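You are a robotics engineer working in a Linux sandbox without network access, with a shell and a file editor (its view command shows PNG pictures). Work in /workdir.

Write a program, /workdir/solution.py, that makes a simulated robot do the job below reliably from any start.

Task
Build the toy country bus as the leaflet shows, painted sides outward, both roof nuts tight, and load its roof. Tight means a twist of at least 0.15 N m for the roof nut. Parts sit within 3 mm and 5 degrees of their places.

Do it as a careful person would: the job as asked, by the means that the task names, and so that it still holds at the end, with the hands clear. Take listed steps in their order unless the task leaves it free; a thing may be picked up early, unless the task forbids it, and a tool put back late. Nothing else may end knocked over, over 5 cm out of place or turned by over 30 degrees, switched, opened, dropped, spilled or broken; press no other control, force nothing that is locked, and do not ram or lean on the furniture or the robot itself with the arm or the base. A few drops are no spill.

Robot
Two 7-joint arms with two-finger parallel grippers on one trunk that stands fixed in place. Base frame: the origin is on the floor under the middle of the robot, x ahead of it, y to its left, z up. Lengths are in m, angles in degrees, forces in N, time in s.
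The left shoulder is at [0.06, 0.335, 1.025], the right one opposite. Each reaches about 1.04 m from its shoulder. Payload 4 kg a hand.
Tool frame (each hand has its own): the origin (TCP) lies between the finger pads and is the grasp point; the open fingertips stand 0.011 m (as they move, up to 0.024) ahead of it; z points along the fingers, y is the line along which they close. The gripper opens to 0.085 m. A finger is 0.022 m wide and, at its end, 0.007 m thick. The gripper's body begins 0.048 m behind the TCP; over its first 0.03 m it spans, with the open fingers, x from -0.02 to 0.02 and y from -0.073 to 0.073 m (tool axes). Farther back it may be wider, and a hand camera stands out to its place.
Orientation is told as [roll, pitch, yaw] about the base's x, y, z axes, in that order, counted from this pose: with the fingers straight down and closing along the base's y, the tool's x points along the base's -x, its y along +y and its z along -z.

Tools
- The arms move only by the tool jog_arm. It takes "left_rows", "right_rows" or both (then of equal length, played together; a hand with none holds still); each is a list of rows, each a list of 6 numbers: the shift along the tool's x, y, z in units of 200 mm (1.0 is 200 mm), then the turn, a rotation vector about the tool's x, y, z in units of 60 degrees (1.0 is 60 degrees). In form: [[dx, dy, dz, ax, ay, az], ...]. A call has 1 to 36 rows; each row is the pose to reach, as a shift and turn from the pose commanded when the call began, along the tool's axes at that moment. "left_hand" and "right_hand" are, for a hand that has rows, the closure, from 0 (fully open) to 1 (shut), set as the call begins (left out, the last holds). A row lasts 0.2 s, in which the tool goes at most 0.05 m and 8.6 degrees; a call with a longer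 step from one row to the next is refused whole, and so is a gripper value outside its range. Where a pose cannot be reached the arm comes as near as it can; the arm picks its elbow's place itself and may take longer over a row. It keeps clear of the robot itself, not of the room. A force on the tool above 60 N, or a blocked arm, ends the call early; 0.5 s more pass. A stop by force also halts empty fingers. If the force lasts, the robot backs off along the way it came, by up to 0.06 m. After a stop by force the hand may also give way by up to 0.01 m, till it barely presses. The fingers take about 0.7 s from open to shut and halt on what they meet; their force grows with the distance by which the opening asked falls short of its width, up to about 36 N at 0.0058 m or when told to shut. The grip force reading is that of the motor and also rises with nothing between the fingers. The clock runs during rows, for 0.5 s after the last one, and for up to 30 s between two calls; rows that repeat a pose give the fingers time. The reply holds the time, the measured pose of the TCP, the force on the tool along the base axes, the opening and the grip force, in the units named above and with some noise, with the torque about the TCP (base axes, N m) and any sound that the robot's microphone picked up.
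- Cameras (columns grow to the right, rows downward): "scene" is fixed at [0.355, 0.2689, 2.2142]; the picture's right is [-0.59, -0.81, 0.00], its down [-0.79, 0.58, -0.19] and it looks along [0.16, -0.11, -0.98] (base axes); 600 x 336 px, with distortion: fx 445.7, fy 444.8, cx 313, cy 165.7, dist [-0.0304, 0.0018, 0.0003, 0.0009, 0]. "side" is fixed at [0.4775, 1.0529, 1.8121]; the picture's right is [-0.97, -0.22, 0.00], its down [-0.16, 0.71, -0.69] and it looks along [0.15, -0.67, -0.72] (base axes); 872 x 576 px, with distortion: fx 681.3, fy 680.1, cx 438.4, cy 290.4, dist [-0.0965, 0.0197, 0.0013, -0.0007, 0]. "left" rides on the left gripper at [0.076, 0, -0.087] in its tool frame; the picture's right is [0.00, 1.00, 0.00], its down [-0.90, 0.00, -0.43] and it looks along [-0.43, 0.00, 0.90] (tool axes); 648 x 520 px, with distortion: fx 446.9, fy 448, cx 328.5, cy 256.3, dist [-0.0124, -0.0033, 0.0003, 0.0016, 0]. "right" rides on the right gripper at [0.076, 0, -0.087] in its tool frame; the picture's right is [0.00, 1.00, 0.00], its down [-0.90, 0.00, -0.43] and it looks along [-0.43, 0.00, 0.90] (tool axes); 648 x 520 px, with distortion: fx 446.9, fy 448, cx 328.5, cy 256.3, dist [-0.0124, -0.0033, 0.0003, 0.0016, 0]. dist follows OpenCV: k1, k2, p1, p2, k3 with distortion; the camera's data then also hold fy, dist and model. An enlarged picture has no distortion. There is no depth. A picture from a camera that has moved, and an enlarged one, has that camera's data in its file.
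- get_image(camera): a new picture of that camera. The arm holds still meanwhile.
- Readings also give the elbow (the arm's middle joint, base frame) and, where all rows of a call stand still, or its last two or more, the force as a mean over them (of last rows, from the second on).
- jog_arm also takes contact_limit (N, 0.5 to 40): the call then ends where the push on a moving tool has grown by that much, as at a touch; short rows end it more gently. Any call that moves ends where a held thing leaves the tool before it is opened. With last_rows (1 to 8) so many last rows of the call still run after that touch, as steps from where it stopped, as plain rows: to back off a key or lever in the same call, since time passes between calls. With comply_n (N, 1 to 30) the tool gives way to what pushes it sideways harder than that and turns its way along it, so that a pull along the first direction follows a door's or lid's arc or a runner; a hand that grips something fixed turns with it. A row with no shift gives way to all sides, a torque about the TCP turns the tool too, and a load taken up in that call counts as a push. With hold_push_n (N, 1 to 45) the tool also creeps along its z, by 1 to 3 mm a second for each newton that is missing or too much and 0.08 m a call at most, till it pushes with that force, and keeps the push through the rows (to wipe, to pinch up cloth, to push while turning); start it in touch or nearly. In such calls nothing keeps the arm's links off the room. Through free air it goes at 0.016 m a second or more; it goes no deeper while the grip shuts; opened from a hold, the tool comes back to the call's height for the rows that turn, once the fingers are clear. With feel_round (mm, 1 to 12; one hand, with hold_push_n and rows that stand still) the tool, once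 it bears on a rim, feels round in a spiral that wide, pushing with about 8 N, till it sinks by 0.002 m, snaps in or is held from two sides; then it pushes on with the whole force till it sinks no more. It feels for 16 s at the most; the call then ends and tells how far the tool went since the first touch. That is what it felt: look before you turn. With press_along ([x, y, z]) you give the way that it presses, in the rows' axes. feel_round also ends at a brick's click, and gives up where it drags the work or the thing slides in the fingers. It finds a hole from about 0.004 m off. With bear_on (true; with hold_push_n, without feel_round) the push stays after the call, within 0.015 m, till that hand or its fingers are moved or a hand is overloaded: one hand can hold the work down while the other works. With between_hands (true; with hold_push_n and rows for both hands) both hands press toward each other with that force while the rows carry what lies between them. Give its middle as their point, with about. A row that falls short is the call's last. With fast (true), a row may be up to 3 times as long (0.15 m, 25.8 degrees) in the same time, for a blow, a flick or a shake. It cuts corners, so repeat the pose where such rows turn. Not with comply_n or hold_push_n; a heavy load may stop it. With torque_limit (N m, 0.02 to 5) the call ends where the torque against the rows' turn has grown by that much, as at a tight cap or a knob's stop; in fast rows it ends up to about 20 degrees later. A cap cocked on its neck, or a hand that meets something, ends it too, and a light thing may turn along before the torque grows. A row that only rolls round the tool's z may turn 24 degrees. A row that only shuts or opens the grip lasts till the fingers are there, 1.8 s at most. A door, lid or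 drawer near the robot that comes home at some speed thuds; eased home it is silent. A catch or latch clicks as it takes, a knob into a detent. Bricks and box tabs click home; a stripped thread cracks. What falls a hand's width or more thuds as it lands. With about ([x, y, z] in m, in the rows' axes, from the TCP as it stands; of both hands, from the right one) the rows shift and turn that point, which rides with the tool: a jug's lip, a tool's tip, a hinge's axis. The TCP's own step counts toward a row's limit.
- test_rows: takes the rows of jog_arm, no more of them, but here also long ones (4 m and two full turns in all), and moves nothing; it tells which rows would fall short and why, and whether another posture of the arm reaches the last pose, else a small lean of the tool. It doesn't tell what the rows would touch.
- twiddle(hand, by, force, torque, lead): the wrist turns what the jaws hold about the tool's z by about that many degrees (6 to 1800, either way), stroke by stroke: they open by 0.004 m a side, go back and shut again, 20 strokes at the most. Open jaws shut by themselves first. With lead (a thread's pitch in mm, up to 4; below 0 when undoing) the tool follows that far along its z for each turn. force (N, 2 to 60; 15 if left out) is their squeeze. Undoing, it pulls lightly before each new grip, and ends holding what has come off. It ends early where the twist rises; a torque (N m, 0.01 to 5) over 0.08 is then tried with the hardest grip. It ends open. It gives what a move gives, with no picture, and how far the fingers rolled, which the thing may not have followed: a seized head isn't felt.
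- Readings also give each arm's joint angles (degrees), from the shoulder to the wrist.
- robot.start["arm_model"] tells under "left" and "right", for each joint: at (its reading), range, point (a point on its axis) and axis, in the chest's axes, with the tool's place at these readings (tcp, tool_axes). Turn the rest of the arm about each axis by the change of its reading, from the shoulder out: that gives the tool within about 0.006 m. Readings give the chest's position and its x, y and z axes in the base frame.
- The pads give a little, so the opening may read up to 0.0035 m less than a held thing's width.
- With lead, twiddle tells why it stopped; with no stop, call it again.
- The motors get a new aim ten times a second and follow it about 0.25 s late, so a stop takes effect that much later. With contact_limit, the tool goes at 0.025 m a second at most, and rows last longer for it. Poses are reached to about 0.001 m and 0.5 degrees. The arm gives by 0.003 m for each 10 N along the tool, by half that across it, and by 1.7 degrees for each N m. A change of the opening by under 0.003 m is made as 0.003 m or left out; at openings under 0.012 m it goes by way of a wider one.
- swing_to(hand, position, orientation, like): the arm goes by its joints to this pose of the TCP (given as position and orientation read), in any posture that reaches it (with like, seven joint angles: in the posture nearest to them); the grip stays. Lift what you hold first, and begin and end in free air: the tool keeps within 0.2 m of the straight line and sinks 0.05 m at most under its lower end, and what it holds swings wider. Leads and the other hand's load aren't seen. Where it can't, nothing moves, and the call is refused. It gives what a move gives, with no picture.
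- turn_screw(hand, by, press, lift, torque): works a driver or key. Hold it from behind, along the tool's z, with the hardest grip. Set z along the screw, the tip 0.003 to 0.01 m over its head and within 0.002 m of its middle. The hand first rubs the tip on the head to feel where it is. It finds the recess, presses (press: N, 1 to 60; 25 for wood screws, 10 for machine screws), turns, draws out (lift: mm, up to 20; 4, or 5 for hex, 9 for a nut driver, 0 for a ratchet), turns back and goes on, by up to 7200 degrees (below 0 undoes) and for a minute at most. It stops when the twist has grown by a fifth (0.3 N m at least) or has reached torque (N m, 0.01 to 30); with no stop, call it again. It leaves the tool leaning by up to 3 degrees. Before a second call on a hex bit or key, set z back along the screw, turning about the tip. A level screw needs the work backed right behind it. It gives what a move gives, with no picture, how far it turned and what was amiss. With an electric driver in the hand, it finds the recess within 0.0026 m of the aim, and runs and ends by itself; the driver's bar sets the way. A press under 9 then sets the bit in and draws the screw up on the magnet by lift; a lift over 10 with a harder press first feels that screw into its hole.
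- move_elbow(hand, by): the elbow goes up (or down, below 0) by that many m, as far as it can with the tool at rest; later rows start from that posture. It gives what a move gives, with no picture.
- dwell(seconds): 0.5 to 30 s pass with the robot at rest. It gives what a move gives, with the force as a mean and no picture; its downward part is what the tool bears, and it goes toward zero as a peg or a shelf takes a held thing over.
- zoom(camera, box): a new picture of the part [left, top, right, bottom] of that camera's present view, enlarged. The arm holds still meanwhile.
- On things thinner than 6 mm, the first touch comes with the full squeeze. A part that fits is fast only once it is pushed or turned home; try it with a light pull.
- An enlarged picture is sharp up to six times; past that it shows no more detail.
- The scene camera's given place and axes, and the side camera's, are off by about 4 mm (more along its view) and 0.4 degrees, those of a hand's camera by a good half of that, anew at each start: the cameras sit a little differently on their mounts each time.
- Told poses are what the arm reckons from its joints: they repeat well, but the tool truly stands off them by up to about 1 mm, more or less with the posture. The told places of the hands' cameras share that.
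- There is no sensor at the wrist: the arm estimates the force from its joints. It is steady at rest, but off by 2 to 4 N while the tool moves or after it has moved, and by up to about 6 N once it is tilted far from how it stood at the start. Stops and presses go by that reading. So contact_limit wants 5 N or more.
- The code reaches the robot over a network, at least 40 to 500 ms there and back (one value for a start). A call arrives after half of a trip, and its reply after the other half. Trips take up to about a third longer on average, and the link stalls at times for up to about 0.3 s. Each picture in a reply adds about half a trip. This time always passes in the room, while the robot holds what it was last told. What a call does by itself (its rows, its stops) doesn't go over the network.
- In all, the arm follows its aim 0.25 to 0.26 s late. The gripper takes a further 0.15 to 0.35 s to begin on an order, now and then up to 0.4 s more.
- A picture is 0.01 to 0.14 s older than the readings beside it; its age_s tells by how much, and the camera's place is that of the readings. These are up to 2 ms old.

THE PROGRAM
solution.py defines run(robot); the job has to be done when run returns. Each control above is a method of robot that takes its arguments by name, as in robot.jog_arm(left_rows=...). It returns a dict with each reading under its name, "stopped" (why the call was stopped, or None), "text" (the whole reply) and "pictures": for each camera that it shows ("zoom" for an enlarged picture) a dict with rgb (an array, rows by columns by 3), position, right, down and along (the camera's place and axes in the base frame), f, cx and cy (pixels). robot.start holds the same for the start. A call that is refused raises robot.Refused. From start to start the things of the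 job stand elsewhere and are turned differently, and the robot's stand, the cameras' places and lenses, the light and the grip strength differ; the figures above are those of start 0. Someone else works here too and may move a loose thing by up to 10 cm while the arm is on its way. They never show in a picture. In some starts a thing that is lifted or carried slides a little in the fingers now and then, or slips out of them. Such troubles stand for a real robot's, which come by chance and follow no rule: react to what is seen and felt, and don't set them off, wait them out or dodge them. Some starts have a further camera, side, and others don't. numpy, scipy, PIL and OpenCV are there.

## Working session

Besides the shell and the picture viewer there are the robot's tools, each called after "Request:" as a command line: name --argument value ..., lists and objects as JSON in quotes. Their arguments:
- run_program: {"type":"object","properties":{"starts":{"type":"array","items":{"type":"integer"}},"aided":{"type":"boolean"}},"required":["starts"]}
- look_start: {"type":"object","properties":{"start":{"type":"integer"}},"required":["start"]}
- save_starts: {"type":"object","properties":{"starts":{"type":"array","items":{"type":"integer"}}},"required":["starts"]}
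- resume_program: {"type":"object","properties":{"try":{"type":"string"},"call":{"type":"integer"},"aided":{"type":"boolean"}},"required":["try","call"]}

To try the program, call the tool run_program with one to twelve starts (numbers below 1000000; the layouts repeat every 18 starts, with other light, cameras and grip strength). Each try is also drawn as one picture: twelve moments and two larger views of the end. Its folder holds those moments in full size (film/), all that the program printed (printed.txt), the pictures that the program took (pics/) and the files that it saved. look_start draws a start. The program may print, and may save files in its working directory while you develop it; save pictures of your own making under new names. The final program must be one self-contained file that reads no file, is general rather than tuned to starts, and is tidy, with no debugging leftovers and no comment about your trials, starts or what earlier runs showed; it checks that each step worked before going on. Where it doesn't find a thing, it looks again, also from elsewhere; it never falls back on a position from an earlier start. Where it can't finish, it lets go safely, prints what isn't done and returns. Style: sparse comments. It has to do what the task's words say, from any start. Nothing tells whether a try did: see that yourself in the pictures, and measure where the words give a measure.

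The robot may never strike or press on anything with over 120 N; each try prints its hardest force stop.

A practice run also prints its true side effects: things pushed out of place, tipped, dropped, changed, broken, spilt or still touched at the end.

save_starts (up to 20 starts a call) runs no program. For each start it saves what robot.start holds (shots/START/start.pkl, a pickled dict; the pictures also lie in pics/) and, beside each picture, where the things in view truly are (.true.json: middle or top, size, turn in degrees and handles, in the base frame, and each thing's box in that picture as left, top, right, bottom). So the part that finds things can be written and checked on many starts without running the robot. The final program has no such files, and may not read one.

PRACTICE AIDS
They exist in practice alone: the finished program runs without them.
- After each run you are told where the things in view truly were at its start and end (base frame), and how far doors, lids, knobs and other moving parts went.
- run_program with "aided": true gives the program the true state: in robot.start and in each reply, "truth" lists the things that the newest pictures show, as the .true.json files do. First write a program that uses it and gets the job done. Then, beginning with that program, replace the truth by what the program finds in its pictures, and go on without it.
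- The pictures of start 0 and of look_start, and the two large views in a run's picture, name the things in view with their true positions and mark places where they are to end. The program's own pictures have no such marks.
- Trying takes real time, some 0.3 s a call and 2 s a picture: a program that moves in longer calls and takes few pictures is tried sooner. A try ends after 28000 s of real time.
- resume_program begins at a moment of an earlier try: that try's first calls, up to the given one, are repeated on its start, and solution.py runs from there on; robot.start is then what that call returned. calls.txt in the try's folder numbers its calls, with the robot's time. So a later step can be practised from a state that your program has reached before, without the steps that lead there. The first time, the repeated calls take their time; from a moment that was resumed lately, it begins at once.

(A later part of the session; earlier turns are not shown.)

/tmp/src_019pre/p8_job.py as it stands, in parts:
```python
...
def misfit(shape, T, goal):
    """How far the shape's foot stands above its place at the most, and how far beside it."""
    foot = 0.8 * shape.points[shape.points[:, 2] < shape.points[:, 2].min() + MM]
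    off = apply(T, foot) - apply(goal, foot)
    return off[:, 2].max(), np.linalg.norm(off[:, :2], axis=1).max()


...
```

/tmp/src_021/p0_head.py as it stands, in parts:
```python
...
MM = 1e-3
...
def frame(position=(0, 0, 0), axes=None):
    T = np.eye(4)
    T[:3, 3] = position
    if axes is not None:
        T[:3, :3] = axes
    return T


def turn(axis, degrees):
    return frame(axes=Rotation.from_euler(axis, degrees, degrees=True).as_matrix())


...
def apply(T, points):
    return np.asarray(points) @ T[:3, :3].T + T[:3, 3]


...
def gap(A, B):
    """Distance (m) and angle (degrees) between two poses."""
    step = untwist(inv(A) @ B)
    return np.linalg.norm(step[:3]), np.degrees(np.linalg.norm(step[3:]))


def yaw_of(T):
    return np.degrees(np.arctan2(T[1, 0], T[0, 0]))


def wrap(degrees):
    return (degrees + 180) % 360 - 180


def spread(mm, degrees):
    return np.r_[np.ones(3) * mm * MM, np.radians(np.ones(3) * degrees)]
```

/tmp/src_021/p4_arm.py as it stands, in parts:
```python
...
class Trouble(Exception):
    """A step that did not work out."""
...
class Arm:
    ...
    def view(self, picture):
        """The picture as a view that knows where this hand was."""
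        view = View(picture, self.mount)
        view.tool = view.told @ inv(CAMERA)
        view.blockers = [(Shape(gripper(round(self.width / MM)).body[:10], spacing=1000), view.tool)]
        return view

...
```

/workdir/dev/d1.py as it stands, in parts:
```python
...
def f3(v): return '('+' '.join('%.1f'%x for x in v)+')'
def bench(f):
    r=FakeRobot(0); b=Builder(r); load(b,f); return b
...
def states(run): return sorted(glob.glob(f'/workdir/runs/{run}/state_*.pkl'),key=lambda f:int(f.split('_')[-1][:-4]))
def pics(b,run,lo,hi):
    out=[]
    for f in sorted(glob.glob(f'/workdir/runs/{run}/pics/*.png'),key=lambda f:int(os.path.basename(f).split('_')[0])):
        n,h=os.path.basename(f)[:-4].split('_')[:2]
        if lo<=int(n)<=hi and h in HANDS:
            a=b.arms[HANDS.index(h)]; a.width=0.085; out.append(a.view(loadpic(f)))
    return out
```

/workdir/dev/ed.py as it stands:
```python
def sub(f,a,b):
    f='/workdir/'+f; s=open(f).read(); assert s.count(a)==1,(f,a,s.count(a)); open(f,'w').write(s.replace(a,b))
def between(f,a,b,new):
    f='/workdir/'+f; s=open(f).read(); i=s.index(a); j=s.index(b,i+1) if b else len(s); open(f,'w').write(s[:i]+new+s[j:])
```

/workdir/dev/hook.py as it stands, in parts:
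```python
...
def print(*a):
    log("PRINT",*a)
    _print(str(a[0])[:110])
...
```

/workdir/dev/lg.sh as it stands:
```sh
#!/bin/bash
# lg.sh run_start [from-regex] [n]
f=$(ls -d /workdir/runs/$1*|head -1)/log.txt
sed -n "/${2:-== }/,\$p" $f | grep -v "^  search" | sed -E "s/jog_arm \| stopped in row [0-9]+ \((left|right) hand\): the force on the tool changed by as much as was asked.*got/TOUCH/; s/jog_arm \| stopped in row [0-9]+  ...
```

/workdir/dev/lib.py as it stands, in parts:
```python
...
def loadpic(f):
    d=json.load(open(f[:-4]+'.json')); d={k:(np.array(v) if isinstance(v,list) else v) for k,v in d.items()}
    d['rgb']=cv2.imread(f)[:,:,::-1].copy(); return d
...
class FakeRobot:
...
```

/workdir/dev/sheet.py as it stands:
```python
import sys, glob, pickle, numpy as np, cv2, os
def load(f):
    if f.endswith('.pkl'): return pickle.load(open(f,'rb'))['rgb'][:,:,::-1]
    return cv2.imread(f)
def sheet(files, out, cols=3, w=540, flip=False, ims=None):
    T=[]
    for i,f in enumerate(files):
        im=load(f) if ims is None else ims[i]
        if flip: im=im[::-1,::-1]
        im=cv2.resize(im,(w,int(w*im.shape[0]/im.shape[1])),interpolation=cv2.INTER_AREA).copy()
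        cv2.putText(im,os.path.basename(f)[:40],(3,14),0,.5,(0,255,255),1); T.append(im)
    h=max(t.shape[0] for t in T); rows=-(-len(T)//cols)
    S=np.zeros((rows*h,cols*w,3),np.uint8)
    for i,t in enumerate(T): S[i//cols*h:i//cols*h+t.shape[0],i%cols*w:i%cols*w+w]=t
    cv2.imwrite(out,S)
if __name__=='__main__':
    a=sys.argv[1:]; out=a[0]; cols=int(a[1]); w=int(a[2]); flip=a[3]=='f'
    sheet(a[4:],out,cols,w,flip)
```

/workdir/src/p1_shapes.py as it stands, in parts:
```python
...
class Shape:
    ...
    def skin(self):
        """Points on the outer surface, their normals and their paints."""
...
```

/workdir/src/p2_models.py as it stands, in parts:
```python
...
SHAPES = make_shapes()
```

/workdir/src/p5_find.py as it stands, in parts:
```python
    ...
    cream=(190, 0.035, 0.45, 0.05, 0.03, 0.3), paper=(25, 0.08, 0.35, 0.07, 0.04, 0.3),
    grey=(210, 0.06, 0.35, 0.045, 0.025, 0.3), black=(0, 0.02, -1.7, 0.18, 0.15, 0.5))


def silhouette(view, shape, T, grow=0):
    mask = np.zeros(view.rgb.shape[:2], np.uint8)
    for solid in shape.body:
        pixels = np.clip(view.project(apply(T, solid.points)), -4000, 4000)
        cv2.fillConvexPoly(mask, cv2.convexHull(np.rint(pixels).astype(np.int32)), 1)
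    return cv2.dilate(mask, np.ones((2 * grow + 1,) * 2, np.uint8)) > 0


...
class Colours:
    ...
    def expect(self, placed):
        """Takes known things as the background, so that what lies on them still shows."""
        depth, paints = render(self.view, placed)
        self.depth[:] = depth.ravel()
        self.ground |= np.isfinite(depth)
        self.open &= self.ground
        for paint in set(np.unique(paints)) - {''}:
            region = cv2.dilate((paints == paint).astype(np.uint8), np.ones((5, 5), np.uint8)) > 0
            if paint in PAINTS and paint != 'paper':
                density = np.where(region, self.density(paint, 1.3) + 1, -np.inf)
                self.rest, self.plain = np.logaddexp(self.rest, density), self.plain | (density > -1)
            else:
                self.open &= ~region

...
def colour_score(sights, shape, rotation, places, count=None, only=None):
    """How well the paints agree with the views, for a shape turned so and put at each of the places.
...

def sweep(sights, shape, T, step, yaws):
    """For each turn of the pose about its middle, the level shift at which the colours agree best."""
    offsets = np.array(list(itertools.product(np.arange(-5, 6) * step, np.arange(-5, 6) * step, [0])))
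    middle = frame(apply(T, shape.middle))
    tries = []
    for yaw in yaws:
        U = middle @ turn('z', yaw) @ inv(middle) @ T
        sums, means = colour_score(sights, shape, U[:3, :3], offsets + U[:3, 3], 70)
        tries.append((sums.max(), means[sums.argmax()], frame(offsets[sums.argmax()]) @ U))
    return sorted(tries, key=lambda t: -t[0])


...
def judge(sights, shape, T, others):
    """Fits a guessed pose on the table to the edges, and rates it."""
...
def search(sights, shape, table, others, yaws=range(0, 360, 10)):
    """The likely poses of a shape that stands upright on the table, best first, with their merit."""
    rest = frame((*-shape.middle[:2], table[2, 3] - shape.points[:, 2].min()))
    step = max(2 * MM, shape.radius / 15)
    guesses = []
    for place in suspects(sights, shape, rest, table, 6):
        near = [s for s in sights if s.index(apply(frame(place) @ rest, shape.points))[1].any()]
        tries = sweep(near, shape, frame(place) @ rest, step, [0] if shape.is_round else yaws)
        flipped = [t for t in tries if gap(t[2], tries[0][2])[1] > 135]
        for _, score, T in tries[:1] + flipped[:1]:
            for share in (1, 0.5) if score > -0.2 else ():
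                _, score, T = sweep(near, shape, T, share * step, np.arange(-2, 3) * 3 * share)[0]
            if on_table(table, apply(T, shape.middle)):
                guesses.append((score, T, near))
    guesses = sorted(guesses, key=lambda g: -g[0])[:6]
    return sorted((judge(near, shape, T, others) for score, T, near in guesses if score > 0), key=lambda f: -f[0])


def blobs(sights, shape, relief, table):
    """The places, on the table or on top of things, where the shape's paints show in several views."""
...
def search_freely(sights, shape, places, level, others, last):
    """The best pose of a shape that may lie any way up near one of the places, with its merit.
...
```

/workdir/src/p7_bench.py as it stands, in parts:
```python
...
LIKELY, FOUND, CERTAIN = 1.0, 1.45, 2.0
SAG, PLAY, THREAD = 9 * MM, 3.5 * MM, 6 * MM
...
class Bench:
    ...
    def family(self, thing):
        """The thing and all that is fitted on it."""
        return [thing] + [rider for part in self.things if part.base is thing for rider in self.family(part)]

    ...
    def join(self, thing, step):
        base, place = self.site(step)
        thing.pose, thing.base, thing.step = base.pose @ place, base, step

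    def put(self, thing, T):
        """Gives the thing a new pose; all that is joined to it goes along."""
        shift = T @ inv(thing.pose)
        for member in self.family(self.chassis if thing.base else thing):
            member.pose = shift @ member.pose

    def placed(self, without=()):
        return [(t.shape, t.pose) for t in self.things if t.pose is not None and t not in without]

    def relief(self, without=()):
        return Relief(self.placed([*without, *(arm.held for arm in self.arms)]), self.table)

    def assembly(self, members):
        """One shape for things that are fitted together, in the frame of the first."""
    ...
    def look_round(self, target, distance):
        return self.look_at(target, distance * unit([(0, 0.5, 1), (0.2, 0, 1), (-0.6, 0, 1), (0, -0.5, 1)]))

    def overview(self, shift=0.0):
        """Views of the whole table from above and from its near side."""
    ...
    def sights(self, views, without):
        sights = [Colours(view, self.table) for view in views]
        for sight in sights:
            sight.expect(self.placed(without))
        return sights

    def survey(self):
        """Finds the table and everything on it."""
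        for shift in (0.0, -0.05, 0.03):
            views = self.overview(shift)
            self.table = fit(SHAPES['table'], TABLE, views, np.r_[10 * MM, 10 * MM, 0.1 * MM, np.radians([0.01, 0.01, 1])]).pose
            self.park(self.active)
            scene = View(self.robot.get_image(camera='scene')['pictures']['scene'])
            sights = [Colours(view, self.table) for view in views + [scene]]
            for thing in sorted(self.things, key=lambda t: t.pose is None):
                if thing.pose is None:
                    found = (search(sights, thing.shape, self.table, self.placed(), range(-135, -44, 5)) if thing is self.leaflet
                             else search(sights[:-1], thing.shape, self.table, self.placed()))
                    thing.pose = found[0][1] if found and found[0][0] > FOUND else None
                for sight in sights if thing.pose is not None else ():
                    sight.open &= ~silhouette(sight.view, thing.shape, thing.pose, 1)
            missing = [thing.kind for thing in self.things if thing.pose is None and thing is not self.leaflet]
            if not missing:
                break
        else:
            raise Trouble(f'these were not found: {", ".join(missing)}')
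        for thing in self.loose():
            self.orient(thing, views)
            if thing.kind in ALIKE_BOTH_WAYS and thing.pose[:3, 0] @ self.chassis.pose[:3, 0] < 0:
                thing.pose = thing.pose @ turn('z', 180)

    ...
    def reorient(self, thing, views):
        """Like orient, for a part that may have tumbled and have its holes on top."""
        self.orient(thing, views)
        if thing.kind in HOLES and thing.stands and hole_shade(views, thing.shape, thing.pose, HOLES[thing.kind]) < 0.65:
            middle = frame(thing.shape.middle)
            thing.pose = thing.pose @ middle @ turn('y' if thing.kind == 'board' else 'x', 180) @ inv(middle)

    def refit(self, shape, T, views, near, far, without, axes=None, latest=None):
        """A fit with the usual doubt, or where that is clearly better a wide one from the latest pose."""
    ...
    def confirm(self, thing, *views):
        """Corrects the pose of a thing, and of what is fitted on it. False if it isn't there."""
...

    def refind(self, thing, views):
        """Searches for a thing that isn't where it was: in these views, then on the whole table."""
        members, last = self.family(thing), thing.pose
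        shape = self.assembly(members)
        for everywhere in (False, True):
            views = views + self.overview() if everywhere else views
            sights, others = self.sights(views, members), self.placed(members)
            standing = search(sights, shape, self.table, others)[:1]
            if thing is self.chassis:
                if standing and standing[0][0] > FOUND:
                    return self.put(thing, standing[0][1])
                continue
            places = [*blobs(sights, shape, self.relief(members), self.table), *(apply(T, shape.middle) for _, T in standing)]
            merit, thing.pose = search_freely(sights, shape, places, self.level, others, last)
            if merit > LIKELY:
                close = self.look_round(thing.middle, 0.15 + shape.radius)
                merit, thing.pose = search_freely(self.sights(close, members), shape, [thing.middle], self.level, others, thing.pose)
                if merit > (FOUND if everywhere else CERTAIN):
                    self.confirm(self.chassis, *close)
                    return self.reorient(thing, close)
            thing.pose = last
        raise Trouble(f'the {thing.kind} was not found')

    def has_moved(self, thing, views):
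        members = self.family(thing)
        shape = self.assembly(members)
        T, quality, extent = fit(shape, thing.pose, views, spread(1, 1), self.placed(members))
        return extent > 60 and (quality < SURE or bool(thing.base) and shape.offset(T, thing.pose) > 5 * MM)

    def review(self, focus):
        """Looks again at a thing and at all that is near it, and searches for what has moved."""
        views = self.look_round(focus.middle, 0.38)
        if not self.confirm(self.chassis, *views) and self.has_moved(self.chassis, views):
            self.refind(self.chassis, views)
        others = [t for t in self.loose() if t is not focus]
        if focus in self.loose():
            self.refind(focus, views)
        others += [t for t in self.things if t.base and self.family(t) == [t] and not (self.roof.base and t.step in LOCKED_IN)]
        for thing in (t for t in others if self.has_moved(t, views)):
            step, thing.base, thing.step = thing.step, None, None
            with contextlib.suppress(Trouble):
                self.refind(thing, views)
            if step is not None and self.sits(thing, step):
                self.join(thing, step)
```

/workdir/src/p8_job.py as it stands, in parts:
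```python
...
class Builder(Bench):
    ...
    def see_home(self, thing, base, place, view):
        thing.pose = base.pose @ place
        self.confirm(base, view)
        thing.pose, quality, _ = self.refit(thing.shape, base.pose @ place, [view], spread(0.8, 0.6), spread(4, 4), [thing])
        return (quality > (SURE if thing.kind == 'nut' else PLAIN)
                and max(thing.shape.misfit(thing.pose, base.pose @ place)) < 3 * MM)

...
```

```bash
cd /workdir; grep -h "search bonnet" runs/02[0146]_start*/log.txt | cut -c1-120; dev/lg.sh 026_start322 "cpu[0-9]* bonnet$" 14 | cut -c1-170;  dev/lg.sh 026_start320 "cpu[0-9]* bonnet$" 6 | cut -c1-170; ls runs/026_start320/pics | sort -n | head -5; ls runs/026_start320/pics | wc -l
```

```text
  search bonnet 2.05(568.1 221.7)95 2.03(568.2 221.7)95 2.03(568.2 221.7)95
  search bonnet 2.02(576.4 217.2)93 2.02(576.4 217.2)93 2.01(576.4 217.2)-87
  search bonnet 2.02(587.6 211.9)73 2.02(587.5 211.9)-107 2.00(587.5 211.8)73
  search bonnet 1.97(633.7 205.2)-82 1.97(633.7 205.2)-82 1.96(633.7 205.2)-82
  search bonnet 1.98(592.0 235.6)108 1.97(592.0 235.6)-72 1.97(592.0 235.6)-72
  search bonnet 1.99(599.5 248.0)-103 1.99(599.5 248.0)-103 1.99(599.5 248.0)-103
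  search bonnet 2.16(645.5 225.9)-118 2.16(645.5 225.9)-118 2.16(645.5 225.9)-118
  search bonnet 2.00(607.1 205.9)-92 2.00(607.1 205.9)88 1.69(607.3 205.8)-2
  search bonnet 1.90(595.8 199.7)-92 1.89(595.8 199.7)88 1.88(595.8 199.5)-92
  search bonnet 1.97(612.3 218.0)-78 1.96(612.3 218.0)102 1.76(612.8 217.8)-168
  search bonnet 2.01(598.7 233.9)82 2.01(598.7 233.9)-98 2.01(598.7 233.9)-98
  search bonnet 2.02(610.0 211.6)-91 2.02(610.0 211.6)-91 2.02(609.9 211.6)89
  search bonnet 1.99(580.8 220.3)122 1.97(580.8 220.3)-58 1.35(577.1 216.4)-137
  search bonnet 2.03(626.6 228.4)-96 2.03(626.6 228.4)-96 2.02(626.6 228.4)84
  search bonnet 1.92(585.3 221.5)88 1.92(585.3 221.5)88 1.91(585.3 221.5)-92
  search bonnet 1.97(608.3 211.8)83 1.95(608.2 211.9)-97 1.59(610.7 211.0)178
  search bonnet 1.87(636.9 247.1)-87 1.87(636.9 247.1)-87 1.87(636.9 247.1)-87
  search bonnet 1.93(577.6 203.6)108 1.91(577.6 203.6)-72 1.91(577.5 203.9)108
  search bonnet 2.05(592.3 236.1)107 2.05(592.3 236.1)107 2.03(592.3 236.1)-73
  search bonnet 2.00(609.9 213.3)-92 2.00(609.9 213.3)-92 1.99(609.9 213.3)-92
  search bonnet 1.44(562.3 219.1)-175 1.36(574.2 219.5)-176 1.34(562.2 219.0)5
  search bonnet 2.10(568.7 222.5)95 2.10(568.7 222.5)95 2.10(568.8 222.5)-85
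  search bonnet 2.07(636.9 246.1)-87 2.07(636.9 246.1)-87 2.06(636.9 246.1)-87
  search bonnet 1.54(602.1 250.4)168 1.54(602.1 250.4)168 1.54(602.1 250.5)168
  search bonnet 2.22(600.4 247.4)-102 2.22(600.4 247.4)-102 2.20(600.4 247.4)78
  search bonnet 2.11(577.7 203.5)107 2.09(577.7 203.5)-73 1.71(579.0 203.2)-161
== #28 t84 cpu77 bonnet
 #28 t84 take bonnet m4.0 left w56 o68 at (0.0 0.0 32.5) yaw 168>94 lean (-0.0 0.0) ease 173 34 from (602.1 250.4) to (731.2 211.8)
 #31 fit bonnet q0.55 (-1.2 -0.9 0.3)(0.0 0.0 -1.1) e241
 #33 fit bonnet q0.56 (-1.1 -1.7 0.0)(0.0 0.0 -0.7) e242
PRINT Trouble: the bonnet is not where it was.
== #33 t91 cpu78 review bonnet
 #41 fit chassis q0.86 (0.2 0.0 1.5)(-0.0 0.0 -0.0) e2159
 #41 REFIND bonnet
 free m2.44 (600.4 247.4 760.2) (0.00 0.00 1.00) -102
 free m2.05 (600.3 247.7 760.2) (-0.00 -0.00 1.00) -103
 #49 fit chassis q0.81 (-0.2 0.4 0.8)(-0.0 -0.0 0.1) e843
 refound (600.3 247.7 760.2) (-0.00 -0.00 1.00) -103
 has_moved roof loose q0.93 e1684 off2.4 False
 has_moved tailboard loose q0.96 e1137 off2.3 False
== #43 t117 cpu88 bonnet
 #43 t117 take bonnet m3.9 left w55 o67 at (0.0 0.0 29.5) yaw 185>182 lean (0.5 -5.0) ease 168 40 from (568.7 222.5) to (749.8 198.2)
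 #46 fit bonnet q0.95 (-1.1 -0.2 0.5)(0.0 -0.0 -0.7) e154
 #50 gripped 56.0 (0.4 0.0 0.1)(0.0 0.0 0.0)
 #54 fit bonnet held q0.93 (-0.2 0.0 -0.2)(-0.0 -0.5 -0.0) e157
 #54 fit chassis q0.85 (-1.1 -0.8 0.5)(0.0 -0.0 0.0) e184
000_left.json
000_left.png
000_right.json
000_right.png
000_scene.json
396
```

```bash
cd /workdir/dev; export OMP_NUM_THREADS=1 OPENBLAS_NUM_THREADS=1; python3 - <<'E'
from ed import *
f='src/p5_find.py'
sub(f,"""        flipped = [t for t in tries if gap(t[2], tries[0][2])[1] > 135]
        for _, score, T in tries[:1] + flipped[:1]:
""","""        by_quarter = {round(yaw_of(inv(tries[0][2]) @ T) / 90) % 4: (score, T) for _, score, T in reversed(tries)}
        for score, T in by_quarter.values():
""")
sub(f,"""            region = cv2.dilate((paints == paint).astype(np.uint8), np.ones((5, 5), np.uint8)) > 0
""","""            region = grown(paints == paint, LEAFLET_FRINGE if paint == 'paper' else 2)
""")
sub(f,"""def silhouette(view, shape, T, grow=0):""","""def grown(mask, pixels):
    return cv2.dilate(mask.astype(np.uint8), np.ones((2 * pixels + 1,) * 2, np.uint8)) > 0


def silhouette(view, shape, T, grow=0):""")
sub(f,"    return cv2.dilate(mask, np.ones((2 * grow + 1,) * 2, np.uint8)) > 0\n","    return grown(mask, grow)\n")
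sub(f,"black=(0, 0.02, -1.7, 0.18, 0.15, 0.5))\n","black=(0, 0.02, -1.7, 0.18, 0.15, 0.5))\nLEAFLET_FRINGE = 14\n")
sub('src/p7_bench.py',"silhouette(sight.view, thing.shape, thing.pose, 1)","silhouette(sight.view, thing.shape, thing.pose, LEAFLET_FRINGE if thing is self.leaflet else 1)")
E
grep -n "'paper'" ../src/*.py | cut -c1-160
cat > d7.py <<'E'
# offline survey on the first pictures of logged runs: d7.py run...
from d1 import *
_s=search
def search(sights,shape,*a):
    r=_s(sights,shape,*a); k=next(k for k,v in SHAPES.items() if v is shape); N[k]+=1
    far=[x for x in r[1:] if np.linalg.norm((apply(x[1],shape.middle)-apply(r[0][1],shape.middle)))>0.03]
    if not r or r[0][0]<1.7 or (far and r[0][0]-far[0][0]<0.35 and not(k in('nut','board') and N[k]==1)): OUT.append(f'{k} {r[0][0] if r else 0:.2f}'+(f'/{far[0][0]:.2f}{f3(far[0][1][:2,3]/MM)}' if far else ''))
    return r
import lib; lib.search=search
for run in sys.argv[1:]:
    N=collections.Counter(); OUT=[]
    fs=sorted(glob.glob(f'/workdir/runs/{run}/pics/*.png'),key=lambda f:int(os.path.basename(f).split('_')[0]))
    fs=[f for f in fs if not os.path.basename(f).startswith('000')]; ref=bench(states(run)[0])
    b=Builder(FakeRobot(0)); views=[]
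    for a,r in zip(b.arms,ref.arms):
        a.mount=r.mount; views+=[a.view(loadpic(f)) for f in fs[:8] if f.endswith(a.hand+'.png')]
    pic=loadpic(fs[8]); b.overview=lambda shift=0:views; b.park=lambda a:None; b.orient=lambda *a:None
    b.robot.get_image=lambda camera:{'pictures':{'scene':pic}}; t0=time.time()
    try: b.survey()
    except Trouble as e: OUT.append(str(e))
    for t in b.things:
        if t.pose is None: OUT.append('NONE '+t.kind); continue
        d,y=min((np.linalg.norm(t.middle-r.middle)/MM,0 if t.shape.is_round else abs(wrap(2*(yaw_of(t.pose)-yaw_of(r.pose))))/2) for r in ref.things if r.kind==t.kind and r.pose is not None)
        if d>3 or y>3: OUT.append(f'DIFF {t.kind} {d:.0f} {y:.0f}')
    print(run,f'{time.time()-t0:.0f}s',' | '.join(OUT),flush=True)
E
R=($(cd ../runs; ls -d 02[0146]_start*)); (python3 d7.py ${R[@]:0:12} > /tmp/s1.txt 2>&1 & python3 d7.py ${R[@]:12:12} > /tmp/s2.txt 2>&1; wait); cat /tmp/s1.txt /tmp/s2.txt
```

```text
../src/p2_models.py:76:        'leaflet': Shape([Solid([(x, y, z) for x in (-210, 210) for y, z in ((0, 0), (0, 5), (148, 262), (151, 260))], 'paper'),
../src/p5_find.py:46:            depth[window][hit], paints[window][hit] = enter[hit], solid.paint or 'paper'
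../src/p5_find.py:101:            region = grown(paints == paint, LEAFLET_FRINGE if paint == 'paper' else 2)
../src/p5_find.py:102:            if paint in PAINTS and paint != 'paper':
Still running in the background as job /tmp/bash_jobs.1000/75d503e074e0 (pid 13135).
```

```bash
cat /tmp/s1.txt /tmp/s2.txt
```

```text
020_start104 64s 
020_start113 61s DIFF leaflet 14 1
020_start117 63s 
020_start119 64s wheel 1.89/1.56(656.9 201.8)
020_start120 65s wheel 1.92/1.63(740.1 -62.5) | DIFF leaflet 8 0
020_start124 64s grille 2.01/1.78(945.9 157.0) | DIFF leaflet 12 0
021_start126 62s 
021_start127 63s DIFF board 4 0
021_start130 64s 
021_start133 62s 
021_start136 61s leaflet 1.62/1.10(1039.7 142.6)
021_start139 61s nut 2.15/1.86(828.2 -211.2)
024_start200 64s board 2.21/1.93(609.2 36.6)
024_start201 63s 
024_start204 64s 
024_start206 63s 
024_start213 63s 
024_start215 63s 
026_start318 63s 
026_start319 63s 
026_start320 64s 
026_start321 65s 
026_start322 58s DIFF bonnet 4 89
026_start323 64s leaflet 1.63/0.96(1044.6 254.5) | nut 2.15/1.83(807.1 -169.5)
```

```bash
cd /workdir/dev; export OMP_NUM_THREADS=1 OPENBLAS_NUM_THREADS=1; python3 - <<'E'
from ed import *
sub('src/p8_job.py',"max(thing.shape.misfit(thing.pose, base.pose @ place)) < 3 * MM)","max(thing.shape.misfit(thing.pose, base.pose @ place)) < PLAY)")
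E
grep -n "review" ../runs/026_start32[0-3]/log.txt | cut -c1-100; cat > d8.py <<'E'
from d1 import *
for run,n,m in (('026_start320',143,153),('026_start323',340,353)):
    b=bench(f'/workdir/runs/{run}/state_{n}.pkl'); v=pics(b,run,n+1,m); T0=b.chassis.pose.copy()
    for d,yaw in (((0.06,0.03,0),10),((-0.01,0.012,0),0),((0,-0.042,0),0)):
        b.put(b.chassis,frame(d)@T0@turn('z',yaw)); t0=time.time()
        ok=b.confirm(b.chassis,*v); mv=b.has_moved(b.chassis,v)
        if not ok and mv:
            b.overview=lambda:[]
            try: b.refind(b.chassis,v)
            except Trouble as e: print(e)
        print(run,len(v),d,ok,mv,f3(np.array(gap(T0,b.chassis.pose))*(1000,1)),round(time.time()-t0))
E
python3 d8.py
```

```text
../runs/026_start320/log.txt:108:== #143 t268 cpu101 review windscreen
../runs/026_start320/log.txt:294:== #422 t755 cpu177 review board
../runs/026_start320/log.txt:542:== #716 t1581 cpu216 review chassis
../runs/026_start321/log.txt:250:== #355 t552 cpu123 review board
../runs/026_start321/log.txt:479:== #618 t1323 cpu157 review chassis
../runs/026_start322/log.txt:35:== #33 t91 cpu78 review bonnet
../runs/026_start322/log.txt:157:== #179 t338 cpu133 review board
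../runs/026_start322/log.txt:338:== #420 t718 cpu204 review board
../runs/026_start322/log.txt:567:== #686 t1491 cpu238 review chassis
../runs/026_start323/log.txt:237:== #340 t529 cpu124 review board
../runs/026_start323/log.txt:282:== #402 t737 cpu229 review board
../runs/026_start323/log.txt:515:== #690 t1556 cpu271 review chassis
the chassis was not found
026_start320 3 (0.06, 0.03, 0) False True (67.1 10.0) 7
026_start320 3 (-0.01, 0.012, 0) True False (0.8 0.1) 1
the chassis was not found
026_start320 3 (0, -0.042, 0) False True (42.0 0.0) 7
the chassis was not found
026_start323 2 (0.06, 0.03, 0) False True (67.1 10.0) 7
026_start323 2 (-0.01, 0.012, 0) True False (0.3 0.3) 1
026_start323 2 (0, -0.042, 0) True False (42.1 0.2) 1
```

```bash
cd /workdir/dev; export OMP_NUM_THREADS=1 OPENBLAS_NUM_THREADS=1; sed -n '141,156p' ../runs/026_start320/calls.txt | tr '\n' ';'; ls ../runs/026_start320/pics | grep png | sort -n | awk -F_ '$1>135 && $1<160' | tr '\n' ' '; cat > d8.py <<'E'
from d1 import *
import lib
_s=search
def search(*a):
    r=_s(*a); print('   ',[(round(m,2),f3(T[:2,3]/MM),round(yaw_of(T))) for m,T in r[:3]]); return r
lib.search=search
for run,n,m in (('026_start320',143,153),('026_start321',355,368),('026_start321',618,628)):
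    b=bench(f'/workdir/runs/{run}/state_{n}.pkl'); v=pics(b,run,n+1,m+1)[:4]; T0=b.chassis.pose.copy(); print(f3(T0[:2,3]/MM))
    sh=b.assembly(b.family(b.chassis)); print('true merit',judge(b.sights(v,b.family(b.chassis)),sh,T0,b.placed(b.family(b.chassis)))[0])
    for d,yaw in (((0.06,0.03,0),10),((0,-0.042,0),0)):
        b.put(b.chassis,frame(d)@T0@turn('z',yaw)); t0=time.time()
        q=b.refit(sh,b.chassis.pose,v,spread(1,0.3),spread(4,1),b.family(b.chassis)).quality
        ok=b.confirm(b.chassis,*v); mv=b.has_moved(b.chassis,v)
        if not ok and mv:
            b.overview=lambda:[]
            try: b.refind(b.chassis,v)
            except Trouble as e: print(e)
        print(run,len(v),d,round(q,2),ok,mv,f3(np.array(gap(T0,b.chassis.pose))*(1000,1)),round(time.time()-t0))
E
python3 d8.py
```

```text
141 267.4 s jog_arm;142 268.3 s jog_arm;143 268.6 s get_image;144 270.1 s jog_arm;145 272.4 s jog_arm;146 272.6 s get_image;147 276.0 s jog_arm;148 276.2 s get_image;149 280.5 s jog_arm;150 280.8 s get_image;151 285.3 s jog_arm;152 290.0 s jog_arm;153 290.2 s get_image;154 311.9 s jog_arm;155 315.2 s jog_arm;156 315.5 s get_image;139_left.png 141_left.png 144_left.png 148_left.png 151_left.png (737.6 95.1)
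true merit 1.8833357433349893
    [(np.float64(0.59), '(623.3 -108.6)', -74), (np.float64(0.5), '(632.1 127.8)', -162), (np.float64(0.44), '(643.7 -142.0)', 118)]
    [(np.float64(0.59), '(623.3 -108.6)', -74), (np.float64(0.5), '(632.1 127.8)', -162), (np.float64(0.44), '(643.7 -142.0)', 118)]
the chassis was not found
026_start320 3 (0.06, 0.03, 0) 0.5 False True (67.1 10.0) 6
    [(np.float64(0.59), '(623.3 -108.6)', -74), (np.float64(0.5), '(632.1 127.8)', -162), (np.float64(0.44), '(643.7 -142.0)', 118)]
    [(np.float64(0.59), '(623.3 -108.6)', -74), (np.float64(0.5), '(632.1 127.8)', -162), (np.float64(0.44), '(643.7 -142.0)', 118)]
the chassis was not found
026_start320 3 (0, -0.042, 0) 0.61 False True (42.0 0.0) 6
(620.1 -29.7)
true merit 1.4133990406394266
    [(np.float64(0.44), '(619.9 178.1)', -90), (np.float64(0.41), '(583.8 120.9)', 12), (np.float64(0.28), '(542.3 -195.0)', 107)]
    [(np.float64(0.44), '(619.9 178.1)', -90), (np.float64(0.41), '(583.8 120.9)', 12), (np.float64(0.28), '(542.3 -195.0)', 107)]
the chassis was not found
026_start321 2 (0.06, 0.03, 0) 0.51 False True (67.1 10.0) 8
026_start321 2 (0, -0.042, 0) 0.75 True False (42.2 0.2) 2
(619.9 -31.0)
true merit 1.2029379057135938
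    [(np.float64(0.51), '(690.9 -413.0)', 29), (np.float64(0.49), '(761.2 -390.0)', -10), (np.float64(0.45), '(757.5 -437.0)', -125)]
    [(np.float64(0.51), '(690.9 -413.0)', 29), (np.float64(0.49), '(761.2 -390.0)', -10), (np.float64(0.45), '(757.5 -437.0)', -125)]
the chassis was not found
026_start321 3 (0.06, 0.03, 0) 0.34 False True (67.1 10.0) 12
    [(np.float64(0.51), '(690.9 -413.0)', 29), (np.float64(0.49), '(761.2 -390.0)', -10), (np.float64(0.45), '(757.5 -437.0)', -125)]
    [(np.float64(0.51), '(690.9 -413.0)', 29), (np.float64(0.49), '(761.2 -390.0)', -10), (np.float64(0.45), '(757.5 -437.0)', -125)]
the chassis was not found
026_start321 3 (0, -0.042, 0) 0.54 False True (42.0 0.0) 12
```

```bash
cd /workdir/dev; export OMP_NUM_THREADS=1 OPENBLAS_NUM_THREADS=1; python3 - <<'E'
from ed import *
f='src/p7_bench.py'
between(f,"    def refind(self, thing, views):","    def has_moved(",'''    def refind(self, thing, views):
        """Searches for a part that isn't where it was: in these views, then on the whole table."""
        shape, last = thing.shape, thing.pose
        for everywhere in (False, True):
            views = views + self.overview() if everywhere else views
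            sights, others = self.sights(views, [thing]), self.placed([thing])
            places = [*blobs(sights, shape, self.relief([thing]), self.table),
                      *(apply(T, shape.middle) for _, T in search(sights, shape, self.table, others)[:1])]
            merit, thing.pose = search_freely(sights, shape, places, self.level, others, last)
            if merit > LIKELY:
                close = self.look_round(thing.middle, 0.15 + shape.radius)
                merit, thing.pose = search_freely(self.sights(close, [thing]), shape, [thing.middle], self.level, others, thing.pose)
                if merit > (FOUND if everywhere else CERTAIN):
                    self.confirm(self.chassis, *close)
                    return self.reorient(thing, close)
            thing.pose = last
        raise Trouble(f'the {thing.kind} was not found')

    def refind_bus(self):
        """Searches round about the bus's last place."""
        views, bus, last = self.overview(), self.family(self.chassis), self.chassis.pose
        sights, T = self.sights(views, bus), last
        for step, yaws in ((25, range(-45, 46, 9)), (8, range(-12, 13, 4)), (3, range(-4, 5, 2))):
            T = sweep(sights, self.assembly(bus), T, step * MM, yaws, 300)[0][2]
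        self.put(self.chassis, T)
        if not self.confirm(self.chassis, *views):
            self.put(self.chassis, last)
            raise Trouble('the bus was not found')

''')
sub(f,"            self.refind(self.chassis, views)\n","            self.refind_bus()\n")
f='src/p5_find.py'
sub(f,"def sweep(sights, shape, T, step, yaws):","def sweep(sights, shape, T, step, yaws, count=70):")
sub(f,"offsets + U[:3, 3], 70)","offsets + U[:3, 3], count)")
E
cat > d8.py <<'E'
from d1 import *
import lib
rng=np.random.default_rng(0)
def near_views(b,run,n,m): return pics(b,run,n+1-6,m+1)
for run,n,lo,hi in (('026_start320',43,1,20),('026_start320',143,141,156),('026_start323',340,345,385),('026_start321',355,350,368),('026_start321',618,612,628)):
    b=bench(f'/workdir/runs/{run}/state_{n}.pkl'); v=pics(b,run,lo,hi)[-8:]; T0=b.chassis.pose.copy(); out=[]
    for k in range(5):
        a=rng.uniform(0,6.28); d=np.r_[np.cos(a),np.sin(a),0]*rng.uniform(0.03,0.12); yaw=rng.uniform(-30,30)
        b.put(b.chassis,frame(d)@T0@turn('z',yaw)); t0=time.time(); b.overview=lambda:v
        try: b.refind_bus()
        except Trouble as e: out.append('NF')
        out.append(f3(np.array(gap(T0,b.chassis.pose))*(1000,1)))
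    print(run,n,len(v),*out,round(time.time()-t0))
E
python3 d8.py
```

```text
026_start320 43 6 (0.7 0.1) (0.7 0.1) (0.7 0.1) (0.7 0.1) (0.7 0.1) 3
026_start320 143 4 NF (107.7 2.5) NF (68.0 28.3) NF (90.4 8.8) NF (64.5 29.8) NF (91.7 9.0) 1
026_start323 340 6 NF (65.0 21.9) (260.8 1.2) NF (110.1 26.0) NF (81.4 10.7) NF (60.4 6.5) 3
026_start321 355 4 NF (50.4 7.4) NF (104.9 17.2) NF (108.9 26.5) NF (43.5 3.0) NF (50.8 26.9) 1
026_start321 618 6 NF (47.9 24.6) NF (56.9 10.3) NF (114.8 8.1) NF (86.6 25.6) NF (115.9 0.0) 3
```

```bash
cd /workdir/dev; export OMP_NUM_THREADS=1 OPENBLAS_NUM_THREADS=1; python3 - <<'E'
from ed import *
sub('src/p7_bench.py',"yaws, 300)[0][2]","yaws, None)[0][2]")
E
python3 d8.py; cat > d9.py <<'E'
from d1 import *
for run,n,lo,hi in (('026_start320',143,141,156),('026_start323',340,345,385),('026_start321',618,612,628)):
    b=bench(f'/workdir/runs/{run}/state_{n}.pkl'); v=pics(b,run,lo,hi)[-8:]; T=b.chassis.pose; bus=b.family(b.chassis); sh=b.assembly(bus); s=b.sights(v,bus)
    print(run,colour_score(s,sh,T[:3,:3],T[None,:3,3]),{str(p):(int((sh.skin[2]==p).sum()),round(float(colour_score(s,sh,T[:3,:3],T[None,:3,3],only=p)[1][0]),2)) for p in set(sh.skin[2])})
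E
python3 d9.py
```

```text
026_start320 43 6 (0.7 0.1) (0.7 0.1) (0.7 0.1) (0.7 0.1) (0.7 0.1) 3
026_start320 143 4 (0.8 0.0) (0.8 0.0) (0.7 0.1) (0.8 0.0) (0.9 0.0) 2
026_start323 340 6 NF (65.0 21.9) (260.8 1.2) NF (110.1 26.0) NF (81.4 10.7) NF (60.4 6.5) 3
026_start321 355 4 NF (50.4 7.4) NF (104.9 17.2) NF (108.9 26.5) NF (43.5 3.0) NF (50.8 26.9) 1
026_start321 618 6 NF (47.9 24.6) NF (56.9 10.3) NF (114.8 8.1) NF (86.6 25.6) NF (115.9 0.0) 3
026_start320 (array([0.67466411]), array([0.55184321])) {'blue': (84, 0.57), 'red': (60, 0.0), 'peg': (11, 0.67), 'grey': (38, 0.0), 'wood': (402, 0.61), 'brass': (2, 0.53), 'black': (423, 0.21), 'not blue': (35, 0.0), 'yellow': (2, 0.0)}
026_start323 (array([0.32751498]), array([0.1951198])) {'cream': (36, 0.59), 'teal': (55, 0.52), 'blue': (76, 0.42), 'green': (55, -0.35), 'not cream': (19, 0.0), 'red': (56, 0.28), 'peg': (1, 0.0), 'purple': (55, 0.47), 'grey': (36, 0.64), 'wood': (319, -0.0), 'orange': (55, 0.08), 'brass': (4, 0.44), 'black': (394, 0.37), 'not blue': (32, 0.0), 'yellow': (96, -0.09)}
026_start321 (array([0.15423526]), array([0.12442921])) {'cream': (320, 0.24), 'teal': (45, 0.0), 'brown': (20, 0.57), 'blue': (60, 0.09), 'not cream': (33, -0.1), 'red': (131, 0.32), 'peg': (20, -0.9), 'purple': (45, 0.0), 'not blue': (28, 0.0), 'grey': (49, 0.57), 'wood': (254, 0.0), 'not green': (7, 0.0), 'black': (357, 0.36), 'green': (63, -0.33), 'tan': (29, -0.08), 'orange': (61, -0.84), 'brass': (16, 0.88), 'yellow': (82, -0.03)}
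```

```bash
cd /workdir; ls; ls src dev; wc -l src/*.py; cat dev/build.sh
```

```text
__pycache__
dev
pics
runs
shots
solution.py
src
start0
v
dev:
base.py
build.sh
bundle.py
calib.py
d1.py
d2.py
d3.py
d4.py
d5.py
d6.py
d7.py
d8.py
d9.py
dry.py
dry2.py
dryall.sh
e1.py
e10.py
e11.py
e12.py
e13.py
e2.py
e3.py
e4.py
e5.py
e6.py
e7.py
e8.py
e9.py
ed.py
found1.pkl
found10.pkl
found13.pkl
found17.pkl
found2.pkl
found3.pkl
found6.pkl
found7.pkl
grect.py
h1.py
h2.py
h3.py
h4.py
h5.py
h6.py
h7.py
held.py
hook.py
lg.sh
lib.py
m1.py
m2.py
m3.py
m4.py
mosaic.py
near.py
ortho.py
ps.py
rect.py
sh.py
sheet.py
st.py
t1.py
t10.py
t11.py
t12.py
t2.py
t3.py
t4.py
t5.py
t6.py
t7.py
t8.py
t9.py
top.py

src:
p0_head.py
p1_shapes.py
p2_models.py
p3_fit.py
p4_arm.py
p5_find.py
p6_plan.py
p7_bench.py
p8_job.py
   74 src/p0_head.py
  194 src/p1_shapes.py
   83 src/p2_models.py
  124 src/p3_fit.py
  186 src/p4_arm.py
  326 src/p5_find.py
  184 src/p6_plan.py
  294 src/p7_bench.py
  439 src/p8_job.py
 1904 total
#!/bin/bash
# usage: build.sh [extra files]  -> solution.py
cd /workdir; cat src/p[0-9]*.py "$@" > solution.py; python3 -m py_compile solution.py && wc -l solution.py
```

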